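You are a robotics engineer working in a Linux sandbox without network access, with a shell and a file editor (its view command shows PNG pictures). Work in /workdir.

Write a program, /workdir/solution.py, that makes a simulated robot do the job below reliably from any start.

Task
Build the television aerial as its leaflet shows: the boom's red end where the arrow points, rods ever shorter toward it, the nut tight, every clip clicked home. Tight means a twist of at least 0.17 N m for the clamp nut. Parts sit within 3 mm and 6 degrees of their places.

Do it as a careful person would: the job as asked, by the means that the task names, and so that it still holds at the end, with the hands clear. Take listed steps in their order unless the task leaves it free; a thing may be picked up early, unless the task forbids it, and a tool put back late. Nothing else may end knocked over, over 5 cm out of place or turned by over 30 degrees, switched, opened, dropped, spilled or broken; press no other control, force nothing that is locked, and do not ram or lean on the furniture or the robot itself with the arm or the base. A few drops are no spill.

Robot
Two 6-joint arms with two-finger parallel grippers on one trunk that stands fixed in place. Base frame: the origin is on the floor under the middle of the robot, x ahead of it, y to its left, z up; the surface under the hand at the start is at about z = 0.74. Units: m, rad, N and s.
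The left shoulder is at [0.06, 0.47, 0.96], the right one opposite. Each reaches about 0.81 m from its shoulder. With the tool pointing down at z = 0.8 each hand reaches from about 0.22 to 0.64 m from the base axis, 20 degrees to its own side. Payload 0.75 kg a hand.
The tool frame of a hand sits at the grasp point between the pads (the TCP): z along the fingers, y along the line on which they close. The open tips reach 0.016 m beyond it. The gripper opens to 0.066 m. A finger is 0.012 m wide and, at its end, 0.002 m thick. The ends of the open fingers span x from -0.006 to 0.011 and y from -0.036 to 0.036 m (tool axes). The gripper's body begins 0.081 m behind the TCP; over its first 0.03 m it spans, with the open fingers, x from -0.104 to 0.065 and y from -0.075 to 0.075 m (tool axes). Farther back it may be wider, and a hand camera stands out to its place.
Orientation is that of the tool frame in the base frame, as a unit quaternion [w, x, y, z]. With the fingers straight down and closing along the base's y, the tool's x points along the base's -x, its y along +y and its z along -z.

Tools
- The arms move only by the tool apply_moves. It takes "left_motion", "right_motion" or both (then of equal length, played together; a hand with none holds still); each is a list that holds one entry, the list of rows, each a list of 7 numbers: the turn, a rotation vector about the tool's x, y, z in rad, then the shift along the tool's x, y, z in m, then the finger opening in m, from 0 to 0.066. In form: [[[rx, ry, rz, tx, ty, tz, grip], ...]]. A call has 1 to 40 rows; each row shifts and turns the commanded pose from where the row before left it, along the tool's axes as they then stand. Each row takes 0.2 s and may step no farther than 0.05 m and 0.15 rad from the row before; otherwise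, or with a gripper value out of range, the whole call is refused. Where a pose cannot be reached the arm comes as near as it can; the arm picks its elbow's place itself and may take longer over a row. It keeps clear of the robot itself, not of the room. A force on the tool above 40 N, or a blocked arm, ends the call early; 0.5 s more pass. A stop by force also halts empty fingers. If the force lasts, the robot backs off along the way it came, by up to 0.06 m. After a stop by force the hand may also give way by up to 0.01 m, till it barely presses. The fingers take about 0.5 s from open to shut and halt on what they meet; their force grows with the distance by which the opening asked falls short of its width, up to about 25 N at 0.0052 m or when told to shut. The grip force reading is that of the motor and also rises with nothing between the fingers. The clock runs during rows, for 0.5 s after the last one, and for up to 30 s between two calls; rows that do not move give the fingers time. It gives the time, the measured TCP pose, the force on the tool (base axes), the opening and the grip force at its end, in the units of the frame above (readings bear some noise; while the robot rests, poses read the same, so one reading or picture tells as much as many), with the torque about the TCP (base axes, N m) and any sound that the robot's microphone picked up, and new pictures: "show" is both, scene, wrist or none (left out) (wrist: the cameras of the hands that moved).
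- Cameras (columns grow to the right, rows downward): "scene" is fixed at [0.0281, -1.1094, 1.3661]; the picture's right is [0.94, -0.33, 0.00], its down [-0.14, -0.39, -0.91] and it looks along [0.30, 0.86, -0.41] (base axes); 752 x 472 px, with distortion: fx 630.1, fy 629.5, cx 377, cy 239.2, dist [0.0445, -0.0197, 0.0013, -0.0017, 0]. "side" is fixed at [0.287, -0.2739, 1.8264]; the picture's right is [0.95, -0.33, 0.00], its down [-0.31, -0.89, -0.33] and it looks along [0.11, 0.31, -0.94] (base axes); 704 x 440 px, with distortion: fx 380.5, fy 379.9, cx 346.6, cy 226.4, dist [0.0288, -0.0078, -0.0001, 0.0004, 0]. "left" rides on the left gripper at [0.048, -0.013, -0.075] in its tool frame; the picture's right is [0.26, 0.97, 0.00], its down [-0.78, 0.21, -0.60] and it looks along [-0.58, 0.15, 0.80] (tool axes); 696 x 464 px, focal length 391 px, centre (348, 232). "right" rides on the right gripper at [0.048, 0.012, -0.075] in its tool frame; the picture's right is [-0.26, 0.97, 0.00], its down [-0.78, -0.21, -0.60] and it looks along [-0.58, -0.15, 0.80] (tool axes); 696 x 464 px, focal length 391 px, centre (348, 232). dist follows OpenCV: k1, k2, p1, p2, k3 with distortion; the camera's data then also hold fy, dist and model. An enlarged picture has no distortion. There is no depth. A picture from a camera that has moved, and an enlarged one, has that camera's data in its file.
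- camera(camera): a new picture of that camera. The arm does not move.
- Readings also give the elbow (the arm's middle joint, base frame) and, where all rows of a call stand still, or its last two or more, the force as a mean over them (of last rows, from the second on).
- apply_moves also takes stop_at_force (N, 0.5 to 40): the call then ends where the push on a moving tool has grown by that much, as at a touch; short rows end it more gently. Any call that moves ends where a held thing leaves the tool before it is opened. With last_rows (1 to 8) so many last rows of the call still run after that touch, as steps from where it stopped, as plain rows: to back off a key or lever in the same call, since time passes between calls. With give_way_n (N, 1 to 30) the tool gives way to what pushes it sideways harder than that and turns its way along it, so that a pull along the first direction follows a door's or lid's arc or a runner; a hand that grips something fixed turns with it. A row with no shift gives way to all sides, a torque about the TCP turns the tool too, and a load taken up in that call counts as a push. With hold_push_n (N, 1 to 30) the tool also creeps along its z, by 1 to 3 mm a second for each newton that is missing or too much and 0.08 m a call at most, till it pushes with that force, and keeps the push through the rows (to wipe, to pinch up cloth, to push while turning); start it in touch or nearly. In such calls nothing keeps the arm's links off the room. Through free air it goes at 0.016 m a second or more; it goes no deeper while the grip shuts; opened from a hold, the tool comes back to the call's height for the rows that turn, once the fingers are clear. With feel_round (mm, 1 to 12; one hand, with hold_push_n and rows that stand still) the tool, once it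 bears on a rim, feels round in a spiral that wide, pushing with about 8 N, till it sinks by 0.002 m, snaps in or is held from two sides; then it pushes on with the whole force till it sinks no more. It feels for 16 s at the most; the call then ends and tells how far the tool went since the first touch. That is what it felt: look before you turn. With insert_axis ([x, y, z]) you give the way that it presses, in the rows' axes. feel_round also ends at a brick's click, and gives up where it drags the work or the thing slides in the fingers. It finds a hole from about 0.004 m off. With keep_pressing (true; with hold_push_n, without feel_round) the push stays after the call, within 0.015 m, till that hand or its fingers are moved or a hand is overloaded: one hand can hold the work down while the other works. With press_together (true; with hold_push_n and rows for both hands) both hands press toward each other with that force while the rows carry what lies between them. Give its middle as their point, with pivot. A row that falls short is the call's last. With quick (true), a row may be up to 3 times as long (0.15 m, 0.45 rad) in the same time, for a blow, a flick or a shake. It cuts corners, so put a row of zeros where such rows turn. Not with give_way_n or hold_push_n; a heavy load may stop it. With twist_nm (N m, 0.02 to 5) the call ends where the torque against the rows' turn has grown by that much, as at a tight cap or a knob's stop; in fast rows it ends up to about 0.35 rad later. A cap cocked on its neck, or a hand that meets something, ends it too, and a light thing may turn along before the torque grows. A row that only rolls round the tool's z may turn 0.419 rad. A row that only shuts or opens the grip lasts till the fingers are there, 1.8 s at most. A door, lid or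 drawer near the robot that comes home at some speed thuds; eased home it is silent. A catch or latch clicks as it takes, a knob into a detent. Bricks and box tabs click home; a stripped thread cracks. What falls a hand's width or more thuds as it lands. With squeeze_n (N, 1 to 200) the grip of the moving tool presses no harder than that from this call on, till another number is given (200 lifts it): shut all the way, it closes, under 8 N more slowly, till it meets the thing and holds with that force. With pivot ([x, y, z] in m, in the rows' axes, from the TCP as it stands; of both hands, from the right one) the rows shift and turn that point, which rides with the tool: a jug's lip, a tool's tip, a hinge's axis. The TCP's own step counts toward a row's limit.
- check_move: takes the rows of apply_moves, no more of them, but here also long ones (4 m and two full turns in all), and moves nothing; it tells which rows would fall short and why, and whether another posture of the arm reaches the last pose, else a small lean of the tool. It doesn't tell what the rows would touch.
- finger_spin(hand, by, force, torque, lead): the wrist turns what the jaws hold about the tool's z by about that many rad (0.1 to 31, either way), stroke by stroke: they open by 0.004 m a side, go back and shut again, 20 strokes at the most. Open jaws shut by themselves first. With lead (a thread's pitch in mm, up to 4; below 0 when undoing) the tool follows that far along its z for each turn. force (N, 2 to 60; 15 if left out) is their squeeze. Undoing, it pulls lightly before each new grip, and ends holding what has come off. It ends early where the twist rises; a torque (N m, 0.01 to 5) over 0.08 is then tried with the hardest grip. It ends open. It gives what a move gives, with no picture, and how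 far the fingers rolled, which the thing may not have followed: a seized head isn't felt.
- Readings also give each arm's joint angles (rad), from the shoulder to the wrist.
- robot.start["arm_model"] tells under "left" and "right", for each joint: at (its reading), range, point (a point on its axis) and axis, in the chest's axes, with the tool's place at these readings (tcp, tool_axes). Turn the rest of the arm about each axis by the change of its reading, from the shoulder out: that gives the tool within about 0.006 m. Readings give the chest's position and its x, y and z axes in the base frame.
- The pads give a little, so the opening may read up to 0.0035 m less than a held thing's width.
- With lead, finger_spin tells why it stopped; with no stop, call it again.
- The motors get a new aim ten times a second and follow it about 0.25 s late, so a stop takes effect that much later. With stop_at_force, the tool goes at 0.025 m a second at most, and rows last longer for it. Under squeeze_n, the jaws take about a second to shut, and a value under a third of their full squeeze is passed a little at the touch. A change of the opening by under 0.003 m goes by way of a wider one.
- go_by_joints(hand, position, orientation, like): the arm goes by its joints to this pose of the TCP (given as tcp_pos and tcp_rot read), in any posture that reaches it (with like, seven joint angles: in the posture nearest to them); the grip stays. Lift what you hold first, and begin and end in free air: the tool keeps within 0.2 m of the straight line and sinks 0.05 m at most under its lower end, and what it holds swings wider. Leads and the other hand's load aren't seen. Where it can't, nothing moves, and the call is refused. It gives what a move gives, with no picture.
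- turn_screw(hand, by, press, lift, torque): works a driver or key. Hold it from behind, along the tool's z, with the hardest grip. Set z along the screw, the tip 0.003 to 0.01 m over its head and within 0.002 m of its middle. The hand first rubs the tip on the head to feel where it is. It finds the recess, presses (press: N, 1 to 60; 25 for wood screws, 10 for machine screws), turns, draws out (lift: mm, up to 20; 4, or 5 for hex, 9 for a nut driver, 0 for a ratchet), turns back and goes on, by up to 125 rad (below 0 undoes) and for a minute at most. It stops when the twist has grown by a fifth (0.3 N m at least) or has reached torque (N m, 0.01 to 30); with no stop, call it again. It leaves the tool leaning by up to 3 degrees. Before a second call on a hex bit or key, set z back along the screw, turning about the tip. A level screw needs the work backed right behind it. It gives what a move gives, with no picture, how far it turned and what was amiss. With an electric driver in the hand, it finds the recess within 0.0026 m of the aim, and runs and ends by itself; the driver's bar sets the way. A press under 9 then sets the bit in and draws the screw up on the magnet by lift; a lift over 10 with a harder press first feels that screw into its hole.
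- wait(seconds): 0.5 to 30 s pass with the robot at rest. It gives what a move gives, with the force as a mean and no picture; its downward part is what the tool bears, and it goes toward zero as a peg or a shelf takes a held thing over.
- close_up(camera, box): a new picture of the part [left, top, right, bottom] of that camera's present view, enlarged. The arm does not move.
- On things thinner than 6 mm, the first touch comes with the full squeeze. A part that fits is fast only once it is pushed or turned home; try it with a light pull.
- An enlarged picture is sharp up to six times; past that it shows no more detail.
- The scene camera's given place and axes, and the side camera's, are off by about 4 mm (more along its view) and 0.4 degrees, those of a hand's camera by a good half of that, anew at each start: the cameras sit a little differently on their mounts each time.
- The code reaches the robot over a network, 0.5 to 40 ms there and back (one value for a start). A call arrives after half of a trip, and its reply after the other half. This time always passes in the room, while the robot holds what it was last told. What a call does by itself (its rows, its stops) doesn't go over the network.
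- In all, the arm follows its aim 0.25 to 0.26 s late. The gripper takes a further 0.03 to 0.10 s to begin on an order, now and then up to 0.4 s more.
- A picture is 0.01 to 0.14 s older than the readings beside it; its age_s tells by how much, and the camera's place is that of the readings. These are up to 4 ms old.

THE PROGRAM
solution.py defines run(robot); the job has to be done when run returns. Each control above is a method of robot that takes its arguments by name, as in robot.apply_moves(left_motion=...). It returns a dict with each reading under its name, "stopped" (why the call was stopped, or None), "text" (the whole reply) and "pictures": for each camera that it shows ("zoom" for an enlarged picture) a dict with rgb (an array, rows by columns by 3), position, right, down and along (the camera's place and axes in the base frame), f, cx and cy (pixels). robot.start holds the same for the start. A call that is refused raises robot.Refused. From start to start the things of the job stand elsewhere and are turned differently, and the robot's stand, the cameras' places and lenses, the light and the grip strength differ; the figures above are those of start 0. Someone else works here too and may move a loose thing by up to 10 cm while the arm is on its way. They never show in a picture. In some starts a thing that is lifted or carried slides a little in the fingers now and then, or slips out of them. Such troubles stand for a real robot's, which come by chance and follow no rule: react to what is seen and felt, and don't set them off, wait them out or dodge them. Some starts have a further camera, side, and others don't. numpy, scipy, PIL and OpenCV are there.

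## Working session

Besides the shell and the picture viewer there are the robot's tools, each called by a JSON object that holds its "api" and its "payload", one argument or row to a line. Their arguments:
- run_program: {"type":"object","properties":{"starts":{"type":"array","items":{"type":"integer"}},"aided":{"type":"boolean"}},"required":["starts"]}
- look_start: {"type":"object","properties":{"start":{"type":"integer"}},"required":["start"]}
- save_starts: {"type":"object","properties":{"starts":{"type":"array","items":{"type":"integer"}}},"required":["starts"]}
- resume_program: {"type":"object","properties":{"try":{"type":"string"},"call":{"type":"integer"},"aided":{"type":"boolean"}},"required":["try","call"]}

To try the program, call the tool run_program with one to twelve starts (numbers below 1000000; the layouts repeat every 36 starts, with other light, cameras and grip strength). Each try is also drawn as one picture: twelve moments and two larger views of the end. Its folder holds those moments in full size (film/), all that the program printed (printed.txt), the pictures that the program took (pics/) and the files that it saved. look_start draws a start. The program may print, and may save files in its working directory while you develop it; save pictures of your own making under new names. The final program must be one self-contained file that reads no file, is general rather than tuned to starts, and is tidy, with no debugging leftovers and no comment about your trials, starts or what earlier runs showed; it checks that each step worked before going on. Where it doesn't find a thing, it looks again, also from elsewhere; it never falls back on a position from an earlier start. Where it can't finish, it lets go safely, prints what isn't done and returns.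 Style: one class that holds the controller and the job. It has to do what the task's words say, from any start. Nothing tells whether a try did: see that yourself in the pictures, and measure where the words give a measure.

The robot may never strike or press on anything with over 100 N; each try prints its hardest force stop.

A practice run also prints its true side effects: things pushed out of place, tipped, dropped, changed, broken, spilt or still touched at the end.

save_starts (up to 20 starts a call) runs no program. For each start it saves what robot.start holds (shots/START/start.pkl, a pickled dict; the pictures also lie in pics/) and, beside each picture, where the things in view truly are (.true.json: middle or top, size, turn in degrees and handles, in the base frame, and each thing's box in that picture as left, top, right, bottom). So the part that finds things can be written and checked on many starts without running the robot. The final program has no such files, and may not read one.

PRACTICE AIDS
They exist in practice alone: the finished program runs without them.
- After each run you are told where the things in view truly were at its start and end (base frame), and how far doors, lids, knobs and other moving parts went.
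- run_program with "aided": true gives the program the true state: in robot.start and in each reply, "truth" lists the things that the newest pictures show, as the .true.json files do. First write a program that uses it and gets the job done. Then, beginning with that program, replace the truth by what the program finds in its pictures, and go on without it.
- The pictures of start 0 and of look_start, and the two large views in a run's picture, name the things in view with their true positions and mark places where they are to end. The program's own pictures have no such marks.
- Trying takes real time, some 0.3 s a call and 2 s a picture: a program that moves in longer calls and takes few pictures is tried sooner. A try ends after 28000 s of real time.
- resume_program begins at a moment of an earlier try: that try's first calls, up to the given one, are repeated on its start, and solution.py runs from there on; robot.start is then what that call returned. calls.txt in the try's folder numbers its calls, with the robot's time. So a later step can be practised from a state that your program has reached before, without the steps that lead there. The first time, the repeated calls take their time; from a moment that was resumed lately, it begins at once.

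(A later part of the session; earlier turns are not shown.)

View /workdir/tmp/m.png

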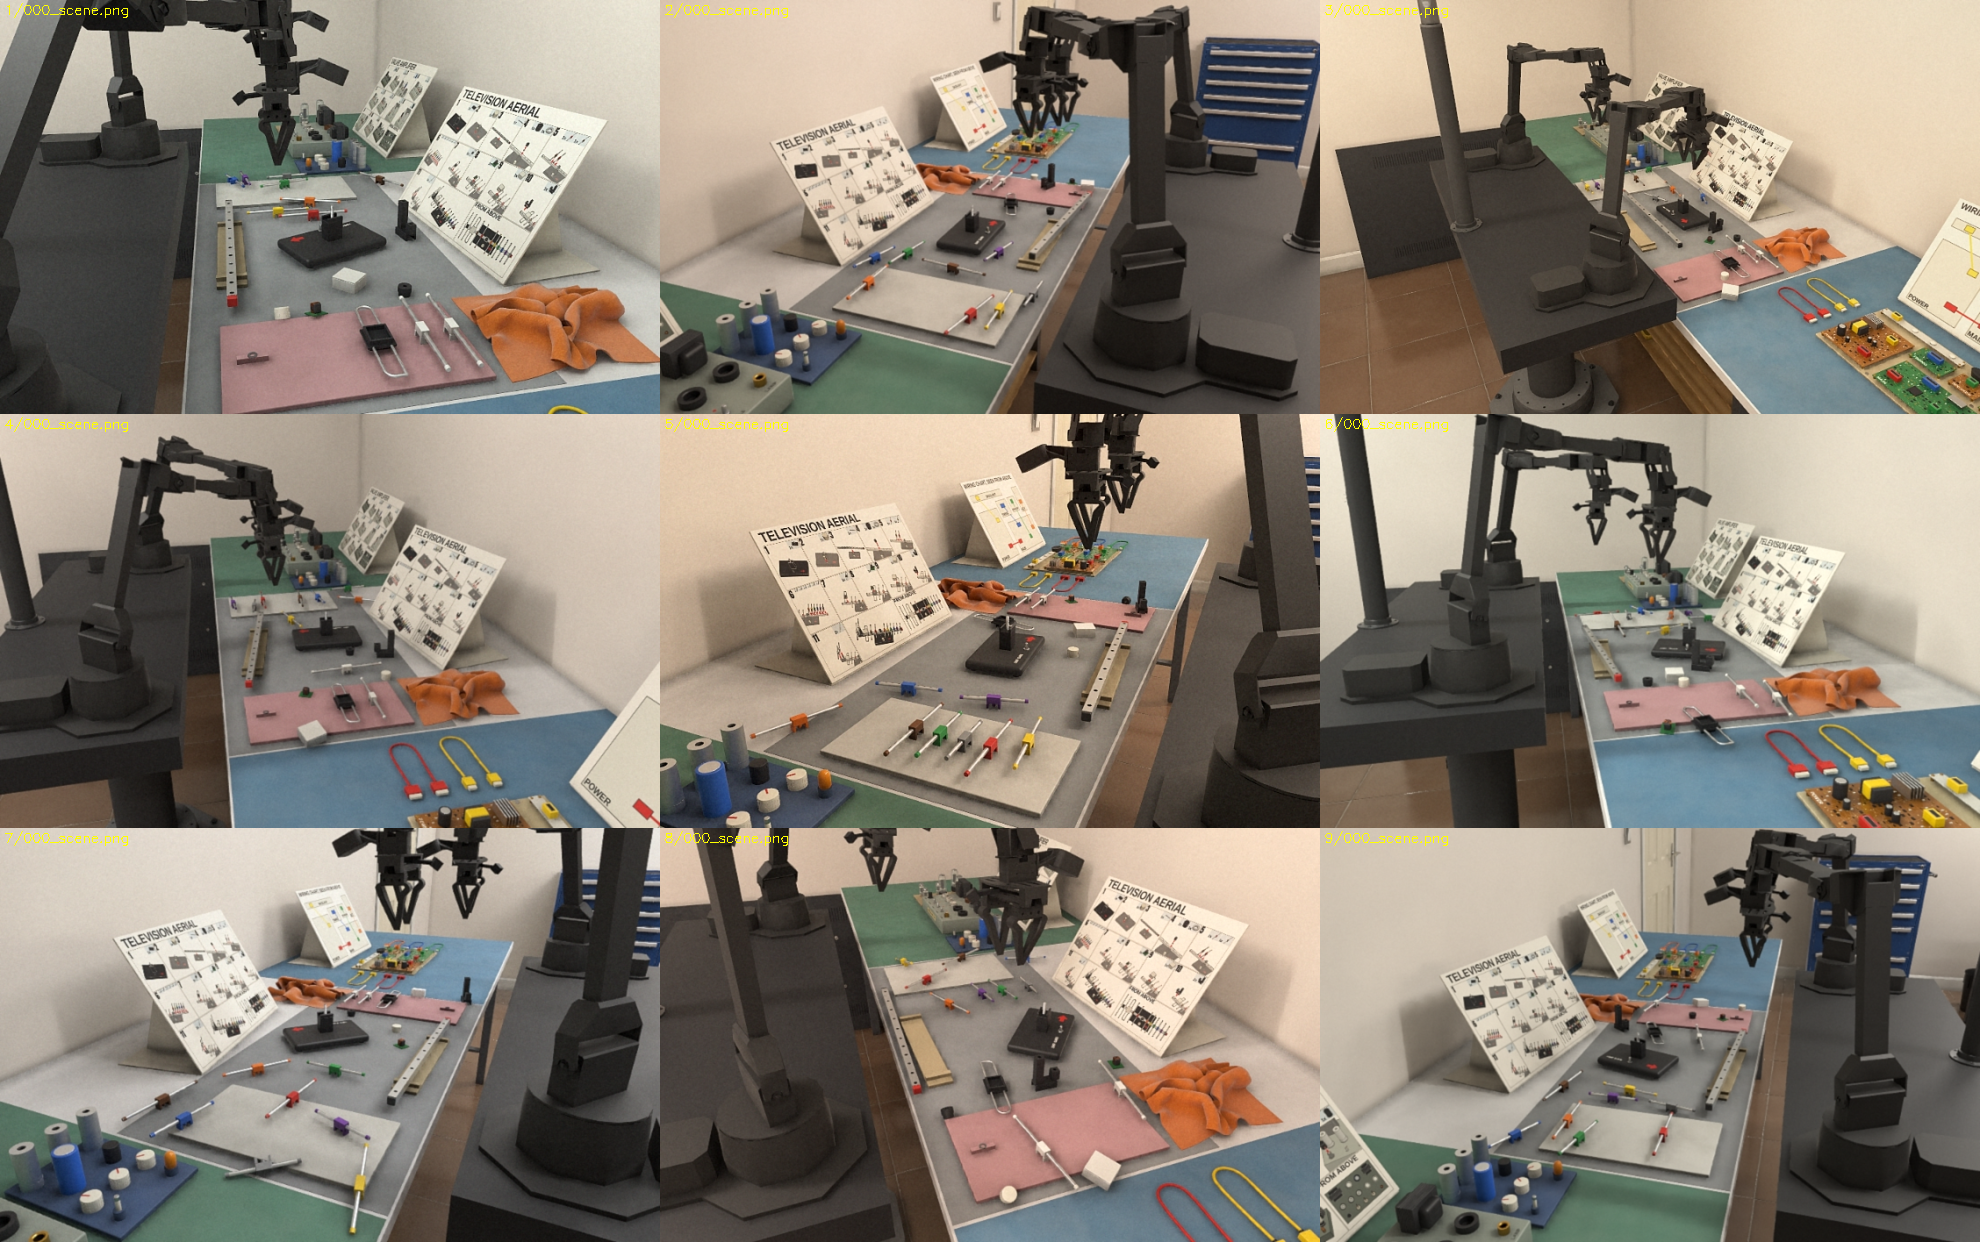

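View /workdir/tmp/m2.png

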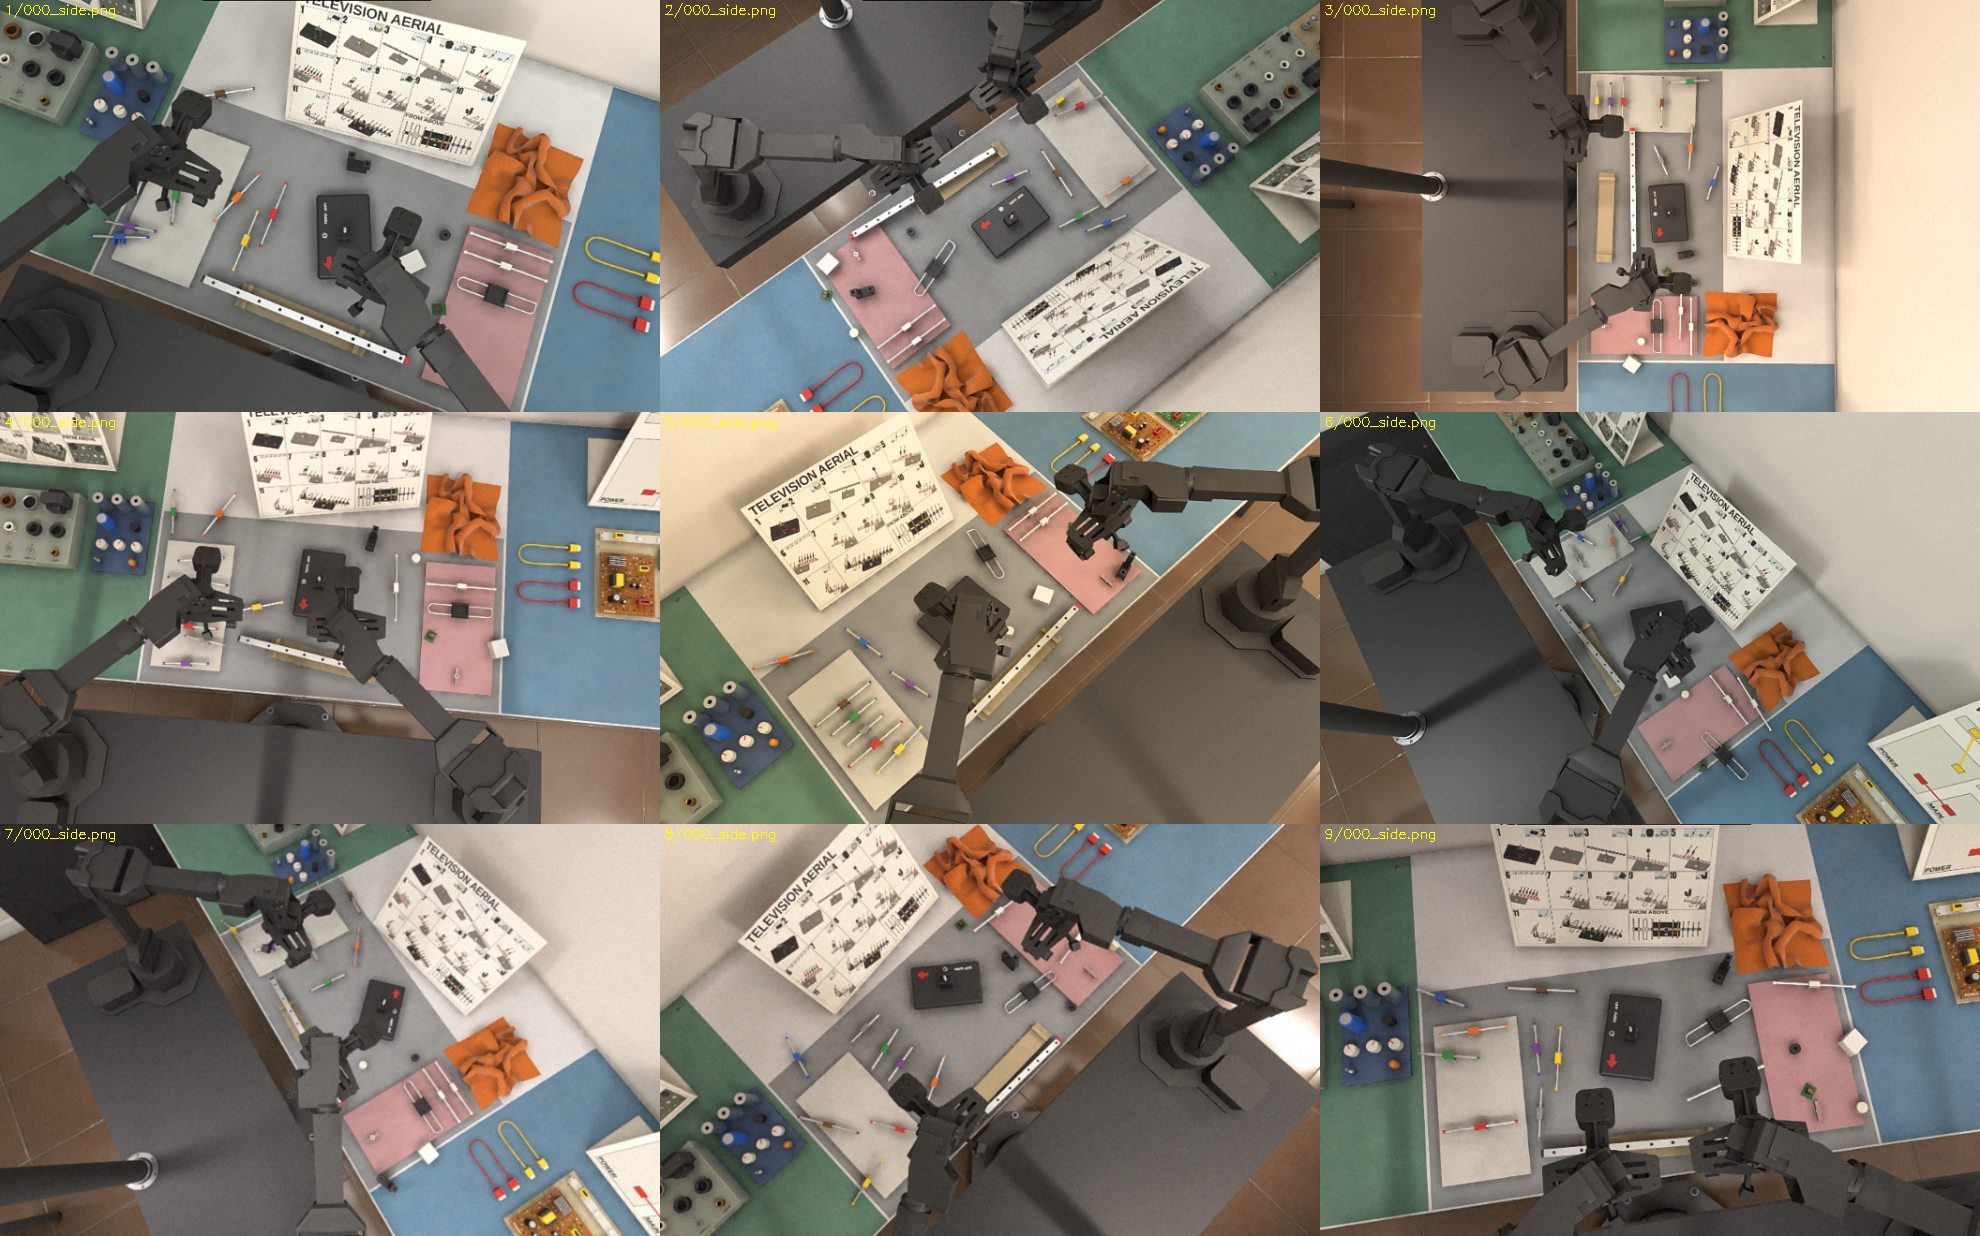

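```bash
cd /workdir; cat > solution.py <<'EOF'
import numpy as np
from scipy.spatial.transform import Rotation as Rot
def q2R(q): return Rot.from_quat([q[1],q[2],q[3],q[0]]).as_matrix()
DOWN=np.diag([-1.,1,-1])
def Rz(a): return Rot.from_euler('z',a).as_matrix()
def Ry(a): return Rot.from_euler('y',a).as_matrix()
def rows(p0,R0,p1,R1,g,step=0.03,rstep=0.12):
    rv=Rot.from_matrix(R0.T@R1).as_rotvec()
    n=int(max(1,np.ceil(np.linalg.norm(p1-p0)/step),np.ceil(np.linalg.norm(rv)/rstep)))
    out=[];R=R0
    for i in range(n):
        out.append(list(rv/n)+list(R.T@(p1-p0)/n)+[g])
        R=R@Rot.from_rotvec(rv/n).as_matrix()
    return out
def run(robot):
    s=robot.start
    r=s
    def go(p,R,show='none'):
        nonlocal r
        p0=np.array(r['right_tcp_pos']);R0=q2R(r['right_tcp_rot'])
        r=robot.apply_moves(right_motion=[rows(p0,R0,np.array(p),R,0.066)],show=show)
        print(r['text'])
        print('want',p,'err',np.array(r['right_tcp_pos'])-p,np.degrees(Rot.from_matrix(q2R(r['right_tcp_rot'])@R.T).as_rotvec()))
    go([0.60,-0.02,1.0],Rz(0.15)@Ry(-0.35)@DOWN,'both')
    for i in range(3):
        for j in range(3):
            robot.close_up(camera='right',box=[i*232,j*155,i*232+232,j*155+154])
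    r=robot.apply_moves(right_motion=[[[0,0,0,0,0,0,0.066]]]);print(r['text'])
    r=robot.apply_moves(right_motion=[[[0,0,0,0,0,0,0.066]]]);print(r['text'])
    r=robot.apply_moves(right_motion=[[[0,0,0,0,0,0,0.066]]]);print(r['text'])
EOF
```

```text
(no output)
```

{"api": "run_program", "payload": {
  "starts": [0]
}}

```text
start 0: the program ran to its end; ended at 4 s after 13 calls; force stops 0; side effects: none; picture: runs/003_start0/film.png
truly, at the start (base frame, m): aerial foot middle [0.565, 0.042, 0.784], turned 86.0 degrees; aerial boom middle [0.315, 0.055, 0.763], turned -88.0 degrees; washer middle [0.335, -0.278, 0.757], turned -90.0 degrees; balun board middle [0.313, -0.242, 0.756], turned -56.0 degrees; clamp nut middle [0.491, -0.288, 0.756], turned 9.0 degrees; gain knob middle [0.298, -0.356, 0.756], turned 52.0 degrees; brown director middle [0.512, 0.383, 0.758], turned 14.0 degrees; red director middle [0.377, 0.239, 0.75], turned 0.0 degrees; orange director middle [0.712, 0.349, 0.75], turned 117.0 degrees; yellow director middle [0.336, 0.475, 0.758], turned 174.0 degrees; green director middle [0.454, 0.423, 0.758], turned 10.0 degrees; blue director middle [0.676, 0.458, 0.75], turned 78.0 degrees; purple director middle [0.378, 0.398, 0.758], turned 0.0 degrees; grey director middle [0.585, 0.237, 0.75], turned -8.0 degrees; folded dipole middle [0.581, -0.12, 0.75], turned 85.0 degrees; dipole cover middle [0.368, -0.367, 0.758], turned -60.0 degrees
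truly, at the end (base frame, m): aerial foot middle [0.565, 0.042, 0.784], turned 86.0 degrees; aerial boom middle [0.315, 0.055, 0.763], turned -88.0 degrees; washer middle [0.335, -0.278, 0.757], turned -90.0 degrees; balun board middle [0.313, -0.242, 0.756], turned -56.0 degrees; clamp nut middle [0.491, -0.288, 0.756], turned 9.0 degrees; gain knob middle [0.298, -0.356, 0.756], turned 52.0 degrees; brown director middle [0.512, 0.383, 0.758], turned 14.0 degrees; red director middle [0.377, 0.239, 0.75], turned 0.0 degrees; orange director middle [0.712, 0.349, 0.75], turned 117.0 degrees; yellow director middle [0.336, 0.475, 0.758], turned 174.0 degrees; green director middle [0.454, 0.423, 0.758], turned 10.0 degrees; blue director middle [0.676, 0.458, 0.75], turned 78.0 degrees; purple director middle [0.378, 0.398, 0.758], turned 0.0 degrees; grey director middle [0.585, 0.237, 0.75], turned -8.0 degrees; folded dipole middle [0.581, -0.12, 0.75], turned 85.0 degrees; dipole cover middle [0.368, -0.367, 0.758], turned -60.0 degrees
-0.003, 0.0, 1.0, 0.004]
left_ft_force: [0.8, -0.7, -0.1]
left_mean force: [0.62, -0.76, 0.68]
left_wrist_torque: [0.07, -0.02, 0.02]
left_width: 0.0659
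left_finger_force: 0.1
left_joint angles: [0.712, 0.145, 0.0, 1.417, 0.0, 1.592, 0.71]
left_elbow: [0.137, 0.403, 1.248]
right_tcp_pos: [0.4608, -0.0526, 1.0085]
right_tcp_rot: [0.083, -0.035, 0.996, 0.007]
right_ft_force: [-3.9, -5.0, 0.0]
right_mean force: [-4.16, -4.2, 0.01]
right_wrist_torque: [0.17, -0.07, 0.0]
right_width: 0.0659
right_finger_force: 0.1
right_joint angles: [0.843, 0.918, 0.0, 0.274, -0.112, 1.822, 0.737]
right_elbow: [0.2429, -0.2649, 1.0949]
right joints allow a turn about the tool's z of: [2.269, -3.665]
chest position: [0.0, 0.0001, 0.9601]
chest axes: [[1.0, 0.0, 0.0], [0.0, 1.0, 0.0], [0.0, 0.0, 1.0]]
time_s: 3.3
left_tcp_pos: [0.363, 0.2092, 1.0515]
left_tcp_rot: [-0.003, 0.0, 1.0, 0.004]
left_ft_force: [0.1, -1.4, 1.0]
left_mean force: [0.47, -0.73, 0.6]
left_wrist_torque: [0.06, -0.06, 0.04]
left_width: 0.0659
left_finger_force: 0.0
left_joint angles: [0.712, 0.145, 0.0, 1.417, 0.0, 1.592, 0.71]
left_elbow: [0.137, 0.403, 1.248]
right_tcp_pos: [0.4609, -0.0527, 1.0084]
right_tcp_rot: [0.083, -0.035, 0.996, 0.007]
right_ft_force: [-4.2, -3.6, 1.3]
right_mean force: [-4.06, -3.84, 0.54]
right_wrist_torque: [0.2, -0.05, 0.05]
right_width: 0.0659
right_finger_force: 0.0
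right_joint angles: [0.843, 0.918, 0.0, 0.274, -0.112, 1.822, 0.737]
right_elbow: [0.2429, -0.2649, 1.0949]
right joints allow a turn about the tool's z of: [2.269, -3.665]
chest position: [0.0, 0.0001, 0.9601]
chest axes: [[1.0, 0.0, 0.0], [0.0, 1.0, 0.0], [0.0, 0.0, 1.0]]
time_s: 4.0
left_tcp_pos: [0.363, 0.2092, 1.0515]
left_tcp_rot: [-0.003, 0.0, 1.0, 0.004]
left_ft_force: [0.3, -0.7, 0.3]
left_mean force: [0.5, -0.3, 0.94]
left_wrist_torque: [0.03, -0.03, -0.02]
left_width: 0.0659
left_finger_force: 0.2
left_joint angles: [0.712, 0.145, 0.0, 1.417, 0.0, 1.592, 0.71]
left_elbow: [0.137, 0.403, 1.248]
right_tcp_pos: [0.4609, -0.0527, 1.0083]
right_tcp_rot: [0.083, -0.035, 0.996, 0.007]
right_ft_force: [-3.0, -3.4, -0.8]
right_mean force: [-3.96, -3.88, 0.11]
right_wrist_torque: [0.18, -0.09, 0.03]
right_width: 0.0659
right_finger_force: 0.1
right_joint angles: [0.843, 0.918, 0.0, 0.274, -0.112, 1.822, 0.737]
right_elbow: [0.2429, -0.2649, 1.0949]
right joints allow a turn about the tool's z of: [2.269, -3.665]
chest position: [0.0, 0.0001, 0.9601]
chest axes: [[1.0, 0.0, 0.0], [0.0, 1.0, 0.0], [0.0, 0.0, 1.0]]
```

```bash
cd /workdir; head -30 runs/003_start0/printed.txt; ls runs/003_start0/pics; cat runs/003_start0/calls.txt
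```

```text
time_s: 1.7
left_tcp_pos: [0.363, 0.2092, 1.0516]
left_tcp_rot: [-0.003, 0.0, 1.0, 0.004]
left_ft_force: [0.2, -0.7, 0.8]
left_wrist_torque: [0.06, 0.0, 0.01]
left_width: 0.0659
left_finger_force: 0.0
left_joint angles: [0.712, 0.145, 0.0, 1.417, -0.002, 1.592, 0.71]
left_elbow: [0.137, 0.403, 1.248]
right_tcp_pos: [0.4608, -0.0526, 1.0086]
right_tcp_rot: [0.083, -0.035, 0.996, 0.008]
right_ft_force: [-4.1, -4.1, 1.0]
right_wrist_torque: [0.2, -0.09, 0.03]
right_width: 0.0659
right_finger_force: 0.0
right_joint angles: [0.843, 0.918, 0.0, 0.276, -0.112, 1.822, 0.737]
right_elbow: [0.2429, -0.2649, 1.0949]
right hand out of reach, approached as far as the arm can: row 5 (row 5: the arm is stretched; short by 0.023 m and 0.035 rad)
right joints allow a turn about the tool's z of: [2.269, -3.665]
chest position: [0.0, 0.0001, 0.9601]
chest axes: [[1.0, 0.0, 0.0], [0.0, 1.0, 0.0], [0.0, 0.0, 1.0]]
want [0.6, -0.02, 1.0] err [-0.1392 -0.0326  0.0086] [-0.58423957 10.50786271 -4.45487227]
time_s: 2.6
left_tcp_pos: [0.363, 0.2092, 1.0516]
left_tcp_rot: [-0.003, 0.0, 1.0, 0.004]
left_ft_force: [0.8, -0.7, -0.1]
left_mean force: [0.62, -0.76, 0.68]
left_wrist_torque: [0.07, -0.02, 0.02]
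left_width: 0.0659
left_finger_force: 0.1
000_left.json
000_left.png
000_right.json
000_right.png
000_scene.json
000_scene.png
000_side.json
000_side.png
001_right.json
001_right.png
001_scene.json
001_scene.png
002_zoom.json
002_zoom.png
003_zoom.json
003_zoom.png
004_zoom.json
004_zoom.png
005_zoom.json
005_zoom.png
006_zoom.json
006_zoom.png
007_zoom.json
007_zoom.png
008_zoom.json
008_zoom.png
009_zoom.json
009_zoom.png
010_zoom.json
010_zoom.png
1 1.7 s apply_moves
2 1.7 s close_up
3 1.8 s close_up
4 1.8 s close_up
5 1.8 s close_up
6 1.8 s close_up
7 1.8 s close_up
8 1.8 s close_up
9 1.9 s close_up
10 1.9 s close_up
11 2.6 s apply_moves
12 3.3 s apply_moves
13 4.0 s apply_moves
```

```bash
cd /workdir; cat > truths.py <<'EOF'
import pickle, json, glob, numpy as np
def truth(s):
    T={}
    for f in glob.glob(f'shots/{s}/pics/*.true.json'):
        for t in json.load(open(f))['things']: T[t['name']]=t
    return T
if __name__=='__main__':
  for s in range(20):
    st=pickle.load(open(f'shots/{s}/start.pkl','rb'))
    T=truth(s)
    print(s, list(st['pictures']), st['chest position'], np.round(st['arm_model']['left']['point'][1],3),np.round(st['arm_model']['right']['point'][1],3), 'foot',T['aerial foot']['centre'],T['aerial foot']['yaw'],T['aerial foot']['foot_top_z'],'boom',T['aerial boom']['centre'],T['aerial boom']['yaw'],T['aerial boom']['tilt'], len(T))
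  names=set()
  for s in range(20): names|=set(truth(s))
  for n in sorted(names):
    L=[truth(s).get(n) for s in range(20)]; L=[l for l in L if l]
    C=np.array([l['centre'] for l in L])
    d=np.minimum(np.hypot(C[:,0]-.06,C[:,1]-.47),np.hypot(C[:,0]-.06,C[:,1]+.47))
    print(n,len(L),C.min(0),C.max(0),'reach',d.min().round(2),d.max().round(2),set(tuple(l['size']) for l in L),set(l['tilt'] for l in L))
EOF
python3 truths.py
```

```text
0 ['scene', 'right', 'left', 'side'] [0.0, 0.0001, 0.9601] [0.06 0.47 0.  ] [ 0.06 -0.47  0.  ] foot [0.565, 0.042, 0.784] 86.0 [0.74, 0.828] boom [0.315, 0.055, 0.763] -88.0 0 16
1 ['scene', 'right', 'left', 'side'] [-0.0001, -0.0001, 0.9602] [0.06 0.47 0.  ] [ 0.06 -0.47  0.  ] foot [0.458, 0.05, 0.784] -158.0 [0.74, 0.828] boom [0.269, 0.067, 0.763] -91.0 0 16
2 ['scene', 'right', 'left', 'side'] [0.0002, -0.0002, 0.96] [0.06 0.47 0.  ] [ 0.06 -0.47  0.  ] foot [0.505, 0.04, 0.784] -90.0 [0.74, 0.828] boom [0.31, -0.094, 0.763] -95.0 0 16
3 ['scene', 'right', 'left', 'side'] [0.0002, -0.0, 0.9599] [0.06 0.47 0.  ] [ 0.06 -0.47  0.  ] foot [0.487, -0.081, 0.784] -86.0 [0.74, 0.828] boom [0.378, -0.038, 0.752] 90.0 1 16
4 ['scene', 'right', 'left', 'side'] [0.0002, 0.0001, 0.9599] [0.06 0.47 0.  ] [ 0.06 -0.47  0.  ] foot [0.538, -0.069, 0.784] 177.0 [0.74, 0.828] boom [0.345, -0.098, 0.763] -99.0 0 16
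5 ['scene', 'right', 'left', 'side'] [-0.0001, 0.0001, 0.9601] [0.06 0.47 0.  ] [ 0.06 -0.47  0.  ] foot [0.519, 0.008, 0.784] -85.0 [0.74, 0.828] boom [0.317, -0.001, 0.763] -86.0 0 16
6 ['scene', 'right', 'left', 'side'] [-0.0001, 0.0, 0.9601] [0.06 0.47 0.  ] [ 0.06 -0.47  0.  ] foot [0.543, -0.106, 0.784] -22.0 [0.74, 0.828] boom [0.313, -0.094, 0.763] -85.0 0 16
7 ['scene', 'right', 'left', 'side'] [0.0002, 0.0, 0.96] [0.06 0.47 0.  ] [ 0.06 -0.47  0.  ] foot [0.562, 0.075, 0.784] 44.0 [0.74, 0.828] boom [0.318, 0.108, 0.763] -91.0 0 16
8 ['scene', 'right', 'left', 'side'] [0.0001, 0.0002, 0.9601] [0.06 0.47 0.  ] [ 0.06 -0.47  0.  ] foot [0.573, -0.188, 0.784] 52.0 [0.74, 0.828] boom [0.271, -0.075, 0.747] -91.0 0 16
9 ['scene', 'right', 'left', 'side'] [-0.0001, 0.0, 0.9602] [0.06 0.47 0.  ] [ 0.06 -0.47  0.  ] foot [0.543, 0.026, 0.784] 165.0 [0.74, 0.828] boom [0.316, 0.013, 0.763] -94.0 0 16
10 ['scene', 'right', 'left', 'side'] [-0.0002, 0.0001, 0.9599] [0.06 0.47 0.  ] [ 0.06 -0.47  0.  ] foot [0.545, -0.074, 0.784] 3.0 [0.74, 0.828] boom [0.361, -0.08, 0.757] -86.0 3 16
11 ['scene', 'right', 'left', 'side'] [0.0, -0.0, 0.9601] [0.06 0.47 0.  ] [ 0.06 -0.47  0.  ] foot [0.603, -0.095, 0.784] -86.0 [0.74, 0.828] boom [0.279, -0.014, 0.747] 92.0 90 16
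12 ['scene', 'right', 'left', 'side'] [-0.0001, 0.0001, 0.96] [0.06 0.47 0.  ] [ 0.06 -0.47  0.  ] foot [0.58, -0.104, 0.784] -40.0 [0.74, 0.828] boom [0.38, 0.006, 0.747] -92.0 0 16
13 ['scene', 'right', 'left', 'side'] [0.0001, -0.0001, 0.9598] [0.06 0.47 0.  ] [ 0.06 -0.47  0.  ] foot [0.546, 0.005, 0.784] 136.0 [0.74, 0.828] boom [0.33, -0.043, 0.763] -90.0 0 16
14 ['scene', 'right', 'left', 'side'] [-0.0, -0.0003, 0.9599] [0.06 0.47 0.  ] [ 0.06 -0.47  0.  ] foot [0.57, 0.129, 0.784] 3.0 [0.74, 0.828] boom [0.392, 0.093, 0.747] -99.0 90 16
15 ['scene', 'right', 'left', 'side'] [-0.0001, -0.0001, 0.9601] [0.06 0.47 0.  ] [ 0.06 -0.47  0.  ] foot [0.546, -0.011, 0.784] -69.0 [0.74, 0.828] boom [0.368, -0.024, 0.751] 88.0 1 16
16 ['scene', 'right', 'left', 'side'] [-0.0, 0.0001, 0.9599] [0.06 0.47 0.  ] [ 0.06 -0.47  0.  ] foot [0.487, -0.053, 0.784] 14.0 [0.74, 0.828] boom [0.329, -0.045, 0.763] -92.0 0 16
17 ['scene', 'right', 'left', 'side'] [0.0001, -0.0, 0.9601] [0.06 0.47 0.  ] [ 0.06 -0.47  0.  ] foot [0.546, 0.051, 0.784] 92.0 [0.74, 0.828] boom [0.339, 0.001, 0.763] 95.0 0 16
18 ['scene', 'right', 'left', 'side'] [-0.0, 0.0, 0.9599] [0.06 0.47 0.  ] [ 0.06 -0.47  0.  ] foot [0.482, -0.253, 0.784] 8.0 [0.74, 0.828] boom [0.315, -0.104, 0.763] -95.0 0 16
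19 ['scene', 'right', 'left', 'side'] [0.0001, -0.0001, 0.9602] [0.06 0.47 0.  ] [ 0.06 -0.47  0.  ] foot [0.571, 0.076, 0.784] 30.0 [0.74, 0.828] boom [0.314, -0.004, 0.763] -86.0 0 16
aerial boom 20 [ 0.269 -0.104  0.747] [0.392 0.108 0.763] reach 0.44 0.56 {(0.442, 0.015, 0.015)} {0, 1, 90, 3}
aerial foot 20 [ 0.458 -0.253  0.784] [0.603 0.129 0.784] reach 0.47 0.67 {(0.18, 0.114, 0.088)} {0}
balun board 20 [ 0.288 -0.535  0.748] [0.671 0.039 0.756] reach 0.23 0.63 {(0.024, 0.028, 0.016)} {0, 32, 17, 20, 26}
blue director 20 [0.289 0.012 0.746] [0.709 0.511 0.758] reach 0.23 0.73 {(0.012, 0.121, 0.021)} {0, 90}
brown director 20 [0.353 0.075 0.75 ] [0.695 0.467 0.758] reach 0.3 0.67 {(0.012, 0.156, 0.021)} {0, 13}
clamp nut 20 [ 0.304 -0.437  0.748] [0.58  0.004 0.756] reach 0.26 0.63 {(0.022, 0.022, 0.016)} {0, 90, 28}
dipole cover 20 [ 0.315 -0.582  0.75 ] [ 0.592 -0.008  0.758] reach 0.27 0.66 {(0.039, 0.043, 0.021)} {0, 9, 11, 12, 13, 14}
folded dipole 20 [ 0.409 -0.543  0.75 ] [ 0.598 -0.12   0.758] reach 0.38 0.63 {(0.039, 0.164, 0.02)} {0}
gain knob 20 [ 0.296 -0.576  0.748] [ 0.63  -0.043  0.756] reach 0.24 0.6 {(0.022, 0.022, 0.016)} {0, 33, 28}
green director 20 [0.362 0.039 0.75 ] [0.698 0.526 0.758] reach 0.31 0.69 {(0.012, 0.128, 0.021)} {0, 15}
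grey director 20 [ 0.282 -0.074  0.75 ] [0.637 0.548 0.758] reach 0.31 0.72 {(0.012, 0.107, 0.021)} {0, 115}
orange director 20 [0.413 0.009 0.75 ] [0.712 0.445 0.758] reach 0.43 0.69 {(0.012, 0.142, 0.021)} {0}
purple director 20 [0.307 0.037 0.746] [0.647 0.471 0.758] reach 0.26 0.62 {(0.012, 0.114, 0.021)} {0, 17, 90}
red director 20 [0.348 0.147 0.746] [0.69  0.448 0.758] reach 0.29 0.66 {(0.012, 0.149, 0.021)} {0, 90, 14}
reflector bracket 2 [ 0.54  -0.235  0.775] [ 0.54  -0.209  0.775] reach 0.53 0.55 {(0.05, 0.023, 0.071)} {0}
washer 18 [ 0.285 -0.478  0.757] [ 0.343 -0.228  0.757] reach 0.27 0.37 {(0.012, 0.012, 0.002)} {0}
yellow director 20 [0.268 0.084 0.75 ] [0.524 0.543 0.758] reach 0.25 0.6 {(0.012, 0.135, 0.021)} {0, 20, 15}
```

View /workdir/runs/003_start0/pics/001_right.png

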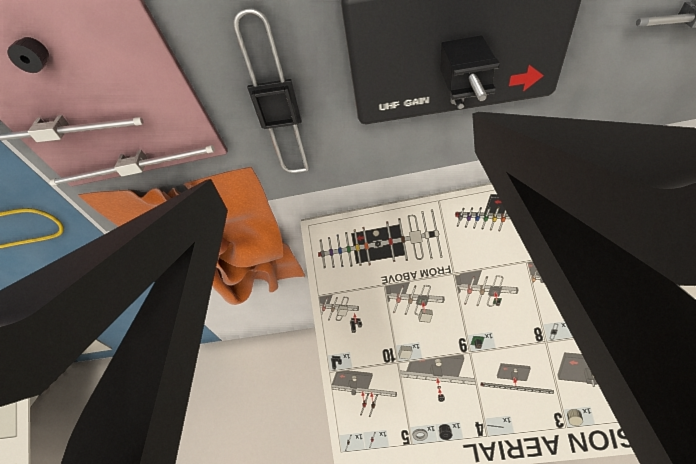

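```bash
cd /workdir; python3 - <<'EOF'
s=open('solution.py').read()
i=s.index("    go([0.60")
s=s[:i]+'''    go([0.46,-0.05,1.0],Rz(0.07)@Ry(-0.17)@DOWN,'both')
    for i in range(2):
        for j in range(4):
            robot.close_up(camera='right',box=[300+i*110,185+j*67,300+i*110+116,185+j*67+77])
    go([0.40,-0.2,1.0],DOWN,'none')
    def gol(p,R,show='none'):
        nonlocal r
        p0=np.array(r['left_tcp_pos']);R0=q2R(r['left_tcp_rot'])
        r=robot.apply_moves(left_motion=[rows(p0,R0,np.array(p),R,0.066)],show=show)
    gol([0.48,0.12,1.0],Rz(-0.1)@Ry(-0.17)@DOWN,'both')
    for i in range(2):
        for j in range(4):
            robot.close_up(camera='left',box=[170+i*110,185+j*67,170+i*110+116,185+j*67+77])
'''
open('solution.py','w').write(s)
EOF
```

```text
(no output)
```

{"api": "run_program", "payload": {
  "starts": [0],
  "aided": true
}}

```text
start 0: the program ran to its end; ended at 5 s after 19 calls; force stops 0; side effects: none; picture: runs/004_start0/film.png
truly, at the start (base frame, m): aerial foot middle [0.565, 0.042, 0.784], turned 86.0 degrees; aerial boom middle [0.315, 0.055, 0.763], turned -88.0 degrees; washer middle [0.335, -0.278, 0.757], turned -90.0 degrees; balun board middle [0.313, -0.242, 0.756], turned -56.0 degrees; clamp nut middle [0.491, -0.288, 0.756], turned 9.0 degrees; gain knob middle [0.298, -0.356, 0.756], turned 52.0 degrees; brown director middle [0.512, 0.383, 0.758], turned 14.0 degrees; red director middle [0.377, 0.239, 0.75], turned 0.0 degrees; orange director middle [0.712, 0.349, 0.75], turned 117.0 degrees; yellow director middle [0.336, 0.475, 0.758], turned 174.0 degrees; green director middle [0.454, 0.423, 0.758], turned 10.0 degrees; blue director middle [0.676, 0.458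, 0.75], turned 78.0 degrees; purple director middle [0.378, 0.398, 0.758], turned 0.0 degrees; grey director middle [0.585, 0.237, 0.75], turned -8.0 degrees; folded dipole middle [0.581, -0.12, 0.75], turned 85.0 degrees; dipole cover middle [0.368, -0.367, 0.758], turned -60.0 degrees
truly, at the end (base frame, m): aerial foot middle [0.565, 0.042, 0.784], turned 86.0 degrees; aerial boom middle [0.315, 0.055, 0.763], turned -88.0 degrees; washer middle [0.335, -0.278, 0.757], turned -90.0 degrees; balun board middle [0.313, -0.242, 0.756], turned -56.0 degrees; clamp nut middle [0.491, -0.288, 0.756], turned 9.0 degrees; gain knob middle [0.298, -0.356, 0.756], turned 52.0 degrees; brown director middle [0.512, 0.383, 0.758], turned 14.0 degrees; red director middle [0.377, 0.239, 0.75], turned 0.0 degrees; orange director middle [0.712, 0.349, 0.75], turned 117.0 degrees; yellow director middle [0.336, 0.475, 0.758], turned 174.0 degrees; green director middle [0.454, 0.423, 0.758], turned 10.0 degrees; blue director middle [0.676, 0.458, 0.75], turned 78.0 degrees; purple director middle [0.378, 0.398, 0.758], turned 0.0 degrees; grey director middle [0.585, 0.237, 0.75], turned -8.0 degrees; folded dipole middle [0.581, -0.12, 0.75], turned 85.0 degrees; dipole cover middle [0.368, -0.367, 0.758], turned -60.0 degrees
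time_s: 1.6
left_tcp_pos: [0.363, 0.2092, 1.0516]
left_tcp_rot: [-0.003, 0.0, 1.0, 0.004]
left_ft_force: [0.2, -0.7, 0.8]
left_wrist_torque: [0.06, 0.0, 0.01]
left_width: 0.0659
left_finger_force: 0.0
left_joint angles: [0.712, 0.145, 0.0, 1.417, -0.002, 1.592, 0.71]
left_elbow: [0.137, 0.403, 1.248]
right_tcp_pos: [0.4569, -0.0482, 1.0042]
right_tcp_rot: [0.085, -0.034, 0.996, 0.006]
right_ft_force: [-10.0, -11.1, -3.2]
right_wrist_torque: [0.2, -0.07, 0.03]
right_width: 0.0659
right_finger_force: 0.0
right_joint angles: [0.855, 0.892, 0.0, 0.342, -0.117, 1.782, 0.754]
right_elbow: [0.2379, -0.2659, 1.1019]
right joints allow a turn about the tool's z of: [2.269, -3.665]
chest position: [0.0, 0.0001, 0.9601]
chest axes: [[1.0, 0.0, 0.0], [0.0, 1.0, 0.0], [0.0, 0.0, 1.0]]
want [0.46, -0.05, 1.0] err [-0.0031  0.0018  0.0042] [ 0.35454442 -0.00306536 -0.07034372]
time_s: 3.5
left_tcp_pos: [0.363, 0.2092, 1.0515]
left_tcp_rot: [-0.003, 0.0, 1.0, 0.004]
left_ft_force: [0.8, -0.7, 0.9]
left_wrist_torque: [0.03, 0.0, -0.03]
left_width: 0.0659
left_finger_force: 0.0
left_joint angles: [0.712, 0.145, 0.0, 1.417, 0.0, 1.592, 0.71]
left_elbow: [0.137, 0.403, 1.248]
right_tcp_pos: [0.4035, -0.199, 0.9898]
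right_tcp_rot: [-0.008, -0.002, 1.0, -0.007]
right_ft_force: [10.6, 9.2, 2.0]
right_wrist_torque: [-0.24, 0.21, -0.03]
right_width: 0.0659
right_finger_force: 0.0
right_joint angles: [0.668, 0.295, 0.0, 1.41, -0.002, 1.457, 0.663]
right_elbow: [0.173, -0.3813, 1.2302]
right joints allow a turn about the tool's z of: [2.269, -3.665]
chest position: [0.0, 0.0001, 0.9601]
chest axes: [[1.0, 0.0, 0.0], [0.0, 1.0, 0.0], [0.0, 0.0, 1.0]]
want [0.4, -0.2, 1.0] err [ 0.0035  0.001  -0.0102] [-0.80210963  0.91669672  0.22917418]
```

```bash
cd /workdir; ls runs/004_start0/pics/*.png; python3 - <<'EOF'
import cv2, glob, json, numpy as np
fs=sorted(glob.glob('runs/004_start0/pics/*zoom.png'))
def stitch(fs,out):
    L=[]
    for f in fs:
        j=json.load(open(f[:-3]+'json')); L.append((cv2.imread(f),j))
    f0=L[0][1]['f']
    xs=[-j['cx'] for _,j in L]; ys=[-j['cy'] for _,j in L]
    x0,y0=min(xs),min(ys)
    M=np.zeros((int(max(ys)-y0+470),int(max(xs)-x0+700),3),np.uint8)
    for (im,j),x,y in zip(L,xs,ys):
        a,b=int(round(x-x0)),int(round(y-y0)); M[b:b+im.shape[0],a:a+im.shape[1]]=im
    cv2.imwrite(out,M[::-1,::-1])
stitch(fs[:8],'tmp/lr.png'); stitch(fs[8:],'tmp/ll.png')
EOF
```

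```text
runs/004_start0/pics/000_left.png
runs/004_start0/pics/000_right.png
runs/004_start0/pics/000_scene.png
runs/004_start0/pics/000_side.png
runs/004_start0/pics/001_right.png
runs/004_start0/pics/001_scene.png
runs/004_start0/pics/002_zoom.png
runs/004_start0/pics/003_zoom.png
runs/004_start0/pics/004_zoom.png
runs/004_start0/pics/005_zoom.png
runs/004_start0/pics/006_zoom.png
runs/004_start0/pics/007_zoom.png
runs/004_start0/pics/008_zoom.png
runs/004_start0/pics/009_zoom.png
runs/004_start0/pics/011_left.png
runs/004_start0/pics/011_scene.png
runs/004_start0/pics/012_zoom.png
runs/004_start0/pics/013_zoom.png
runs/004_start0/pics/014_zoom.png
runs/004_start0/pics/015_zoom.png
runs/004_start0/pics/016_zoom.png
runs/004_start0/pics/017_zoom.png
runs/004_start0/pics/018_zoom.png
runs/004_start0/pics/019_zoom.png
```

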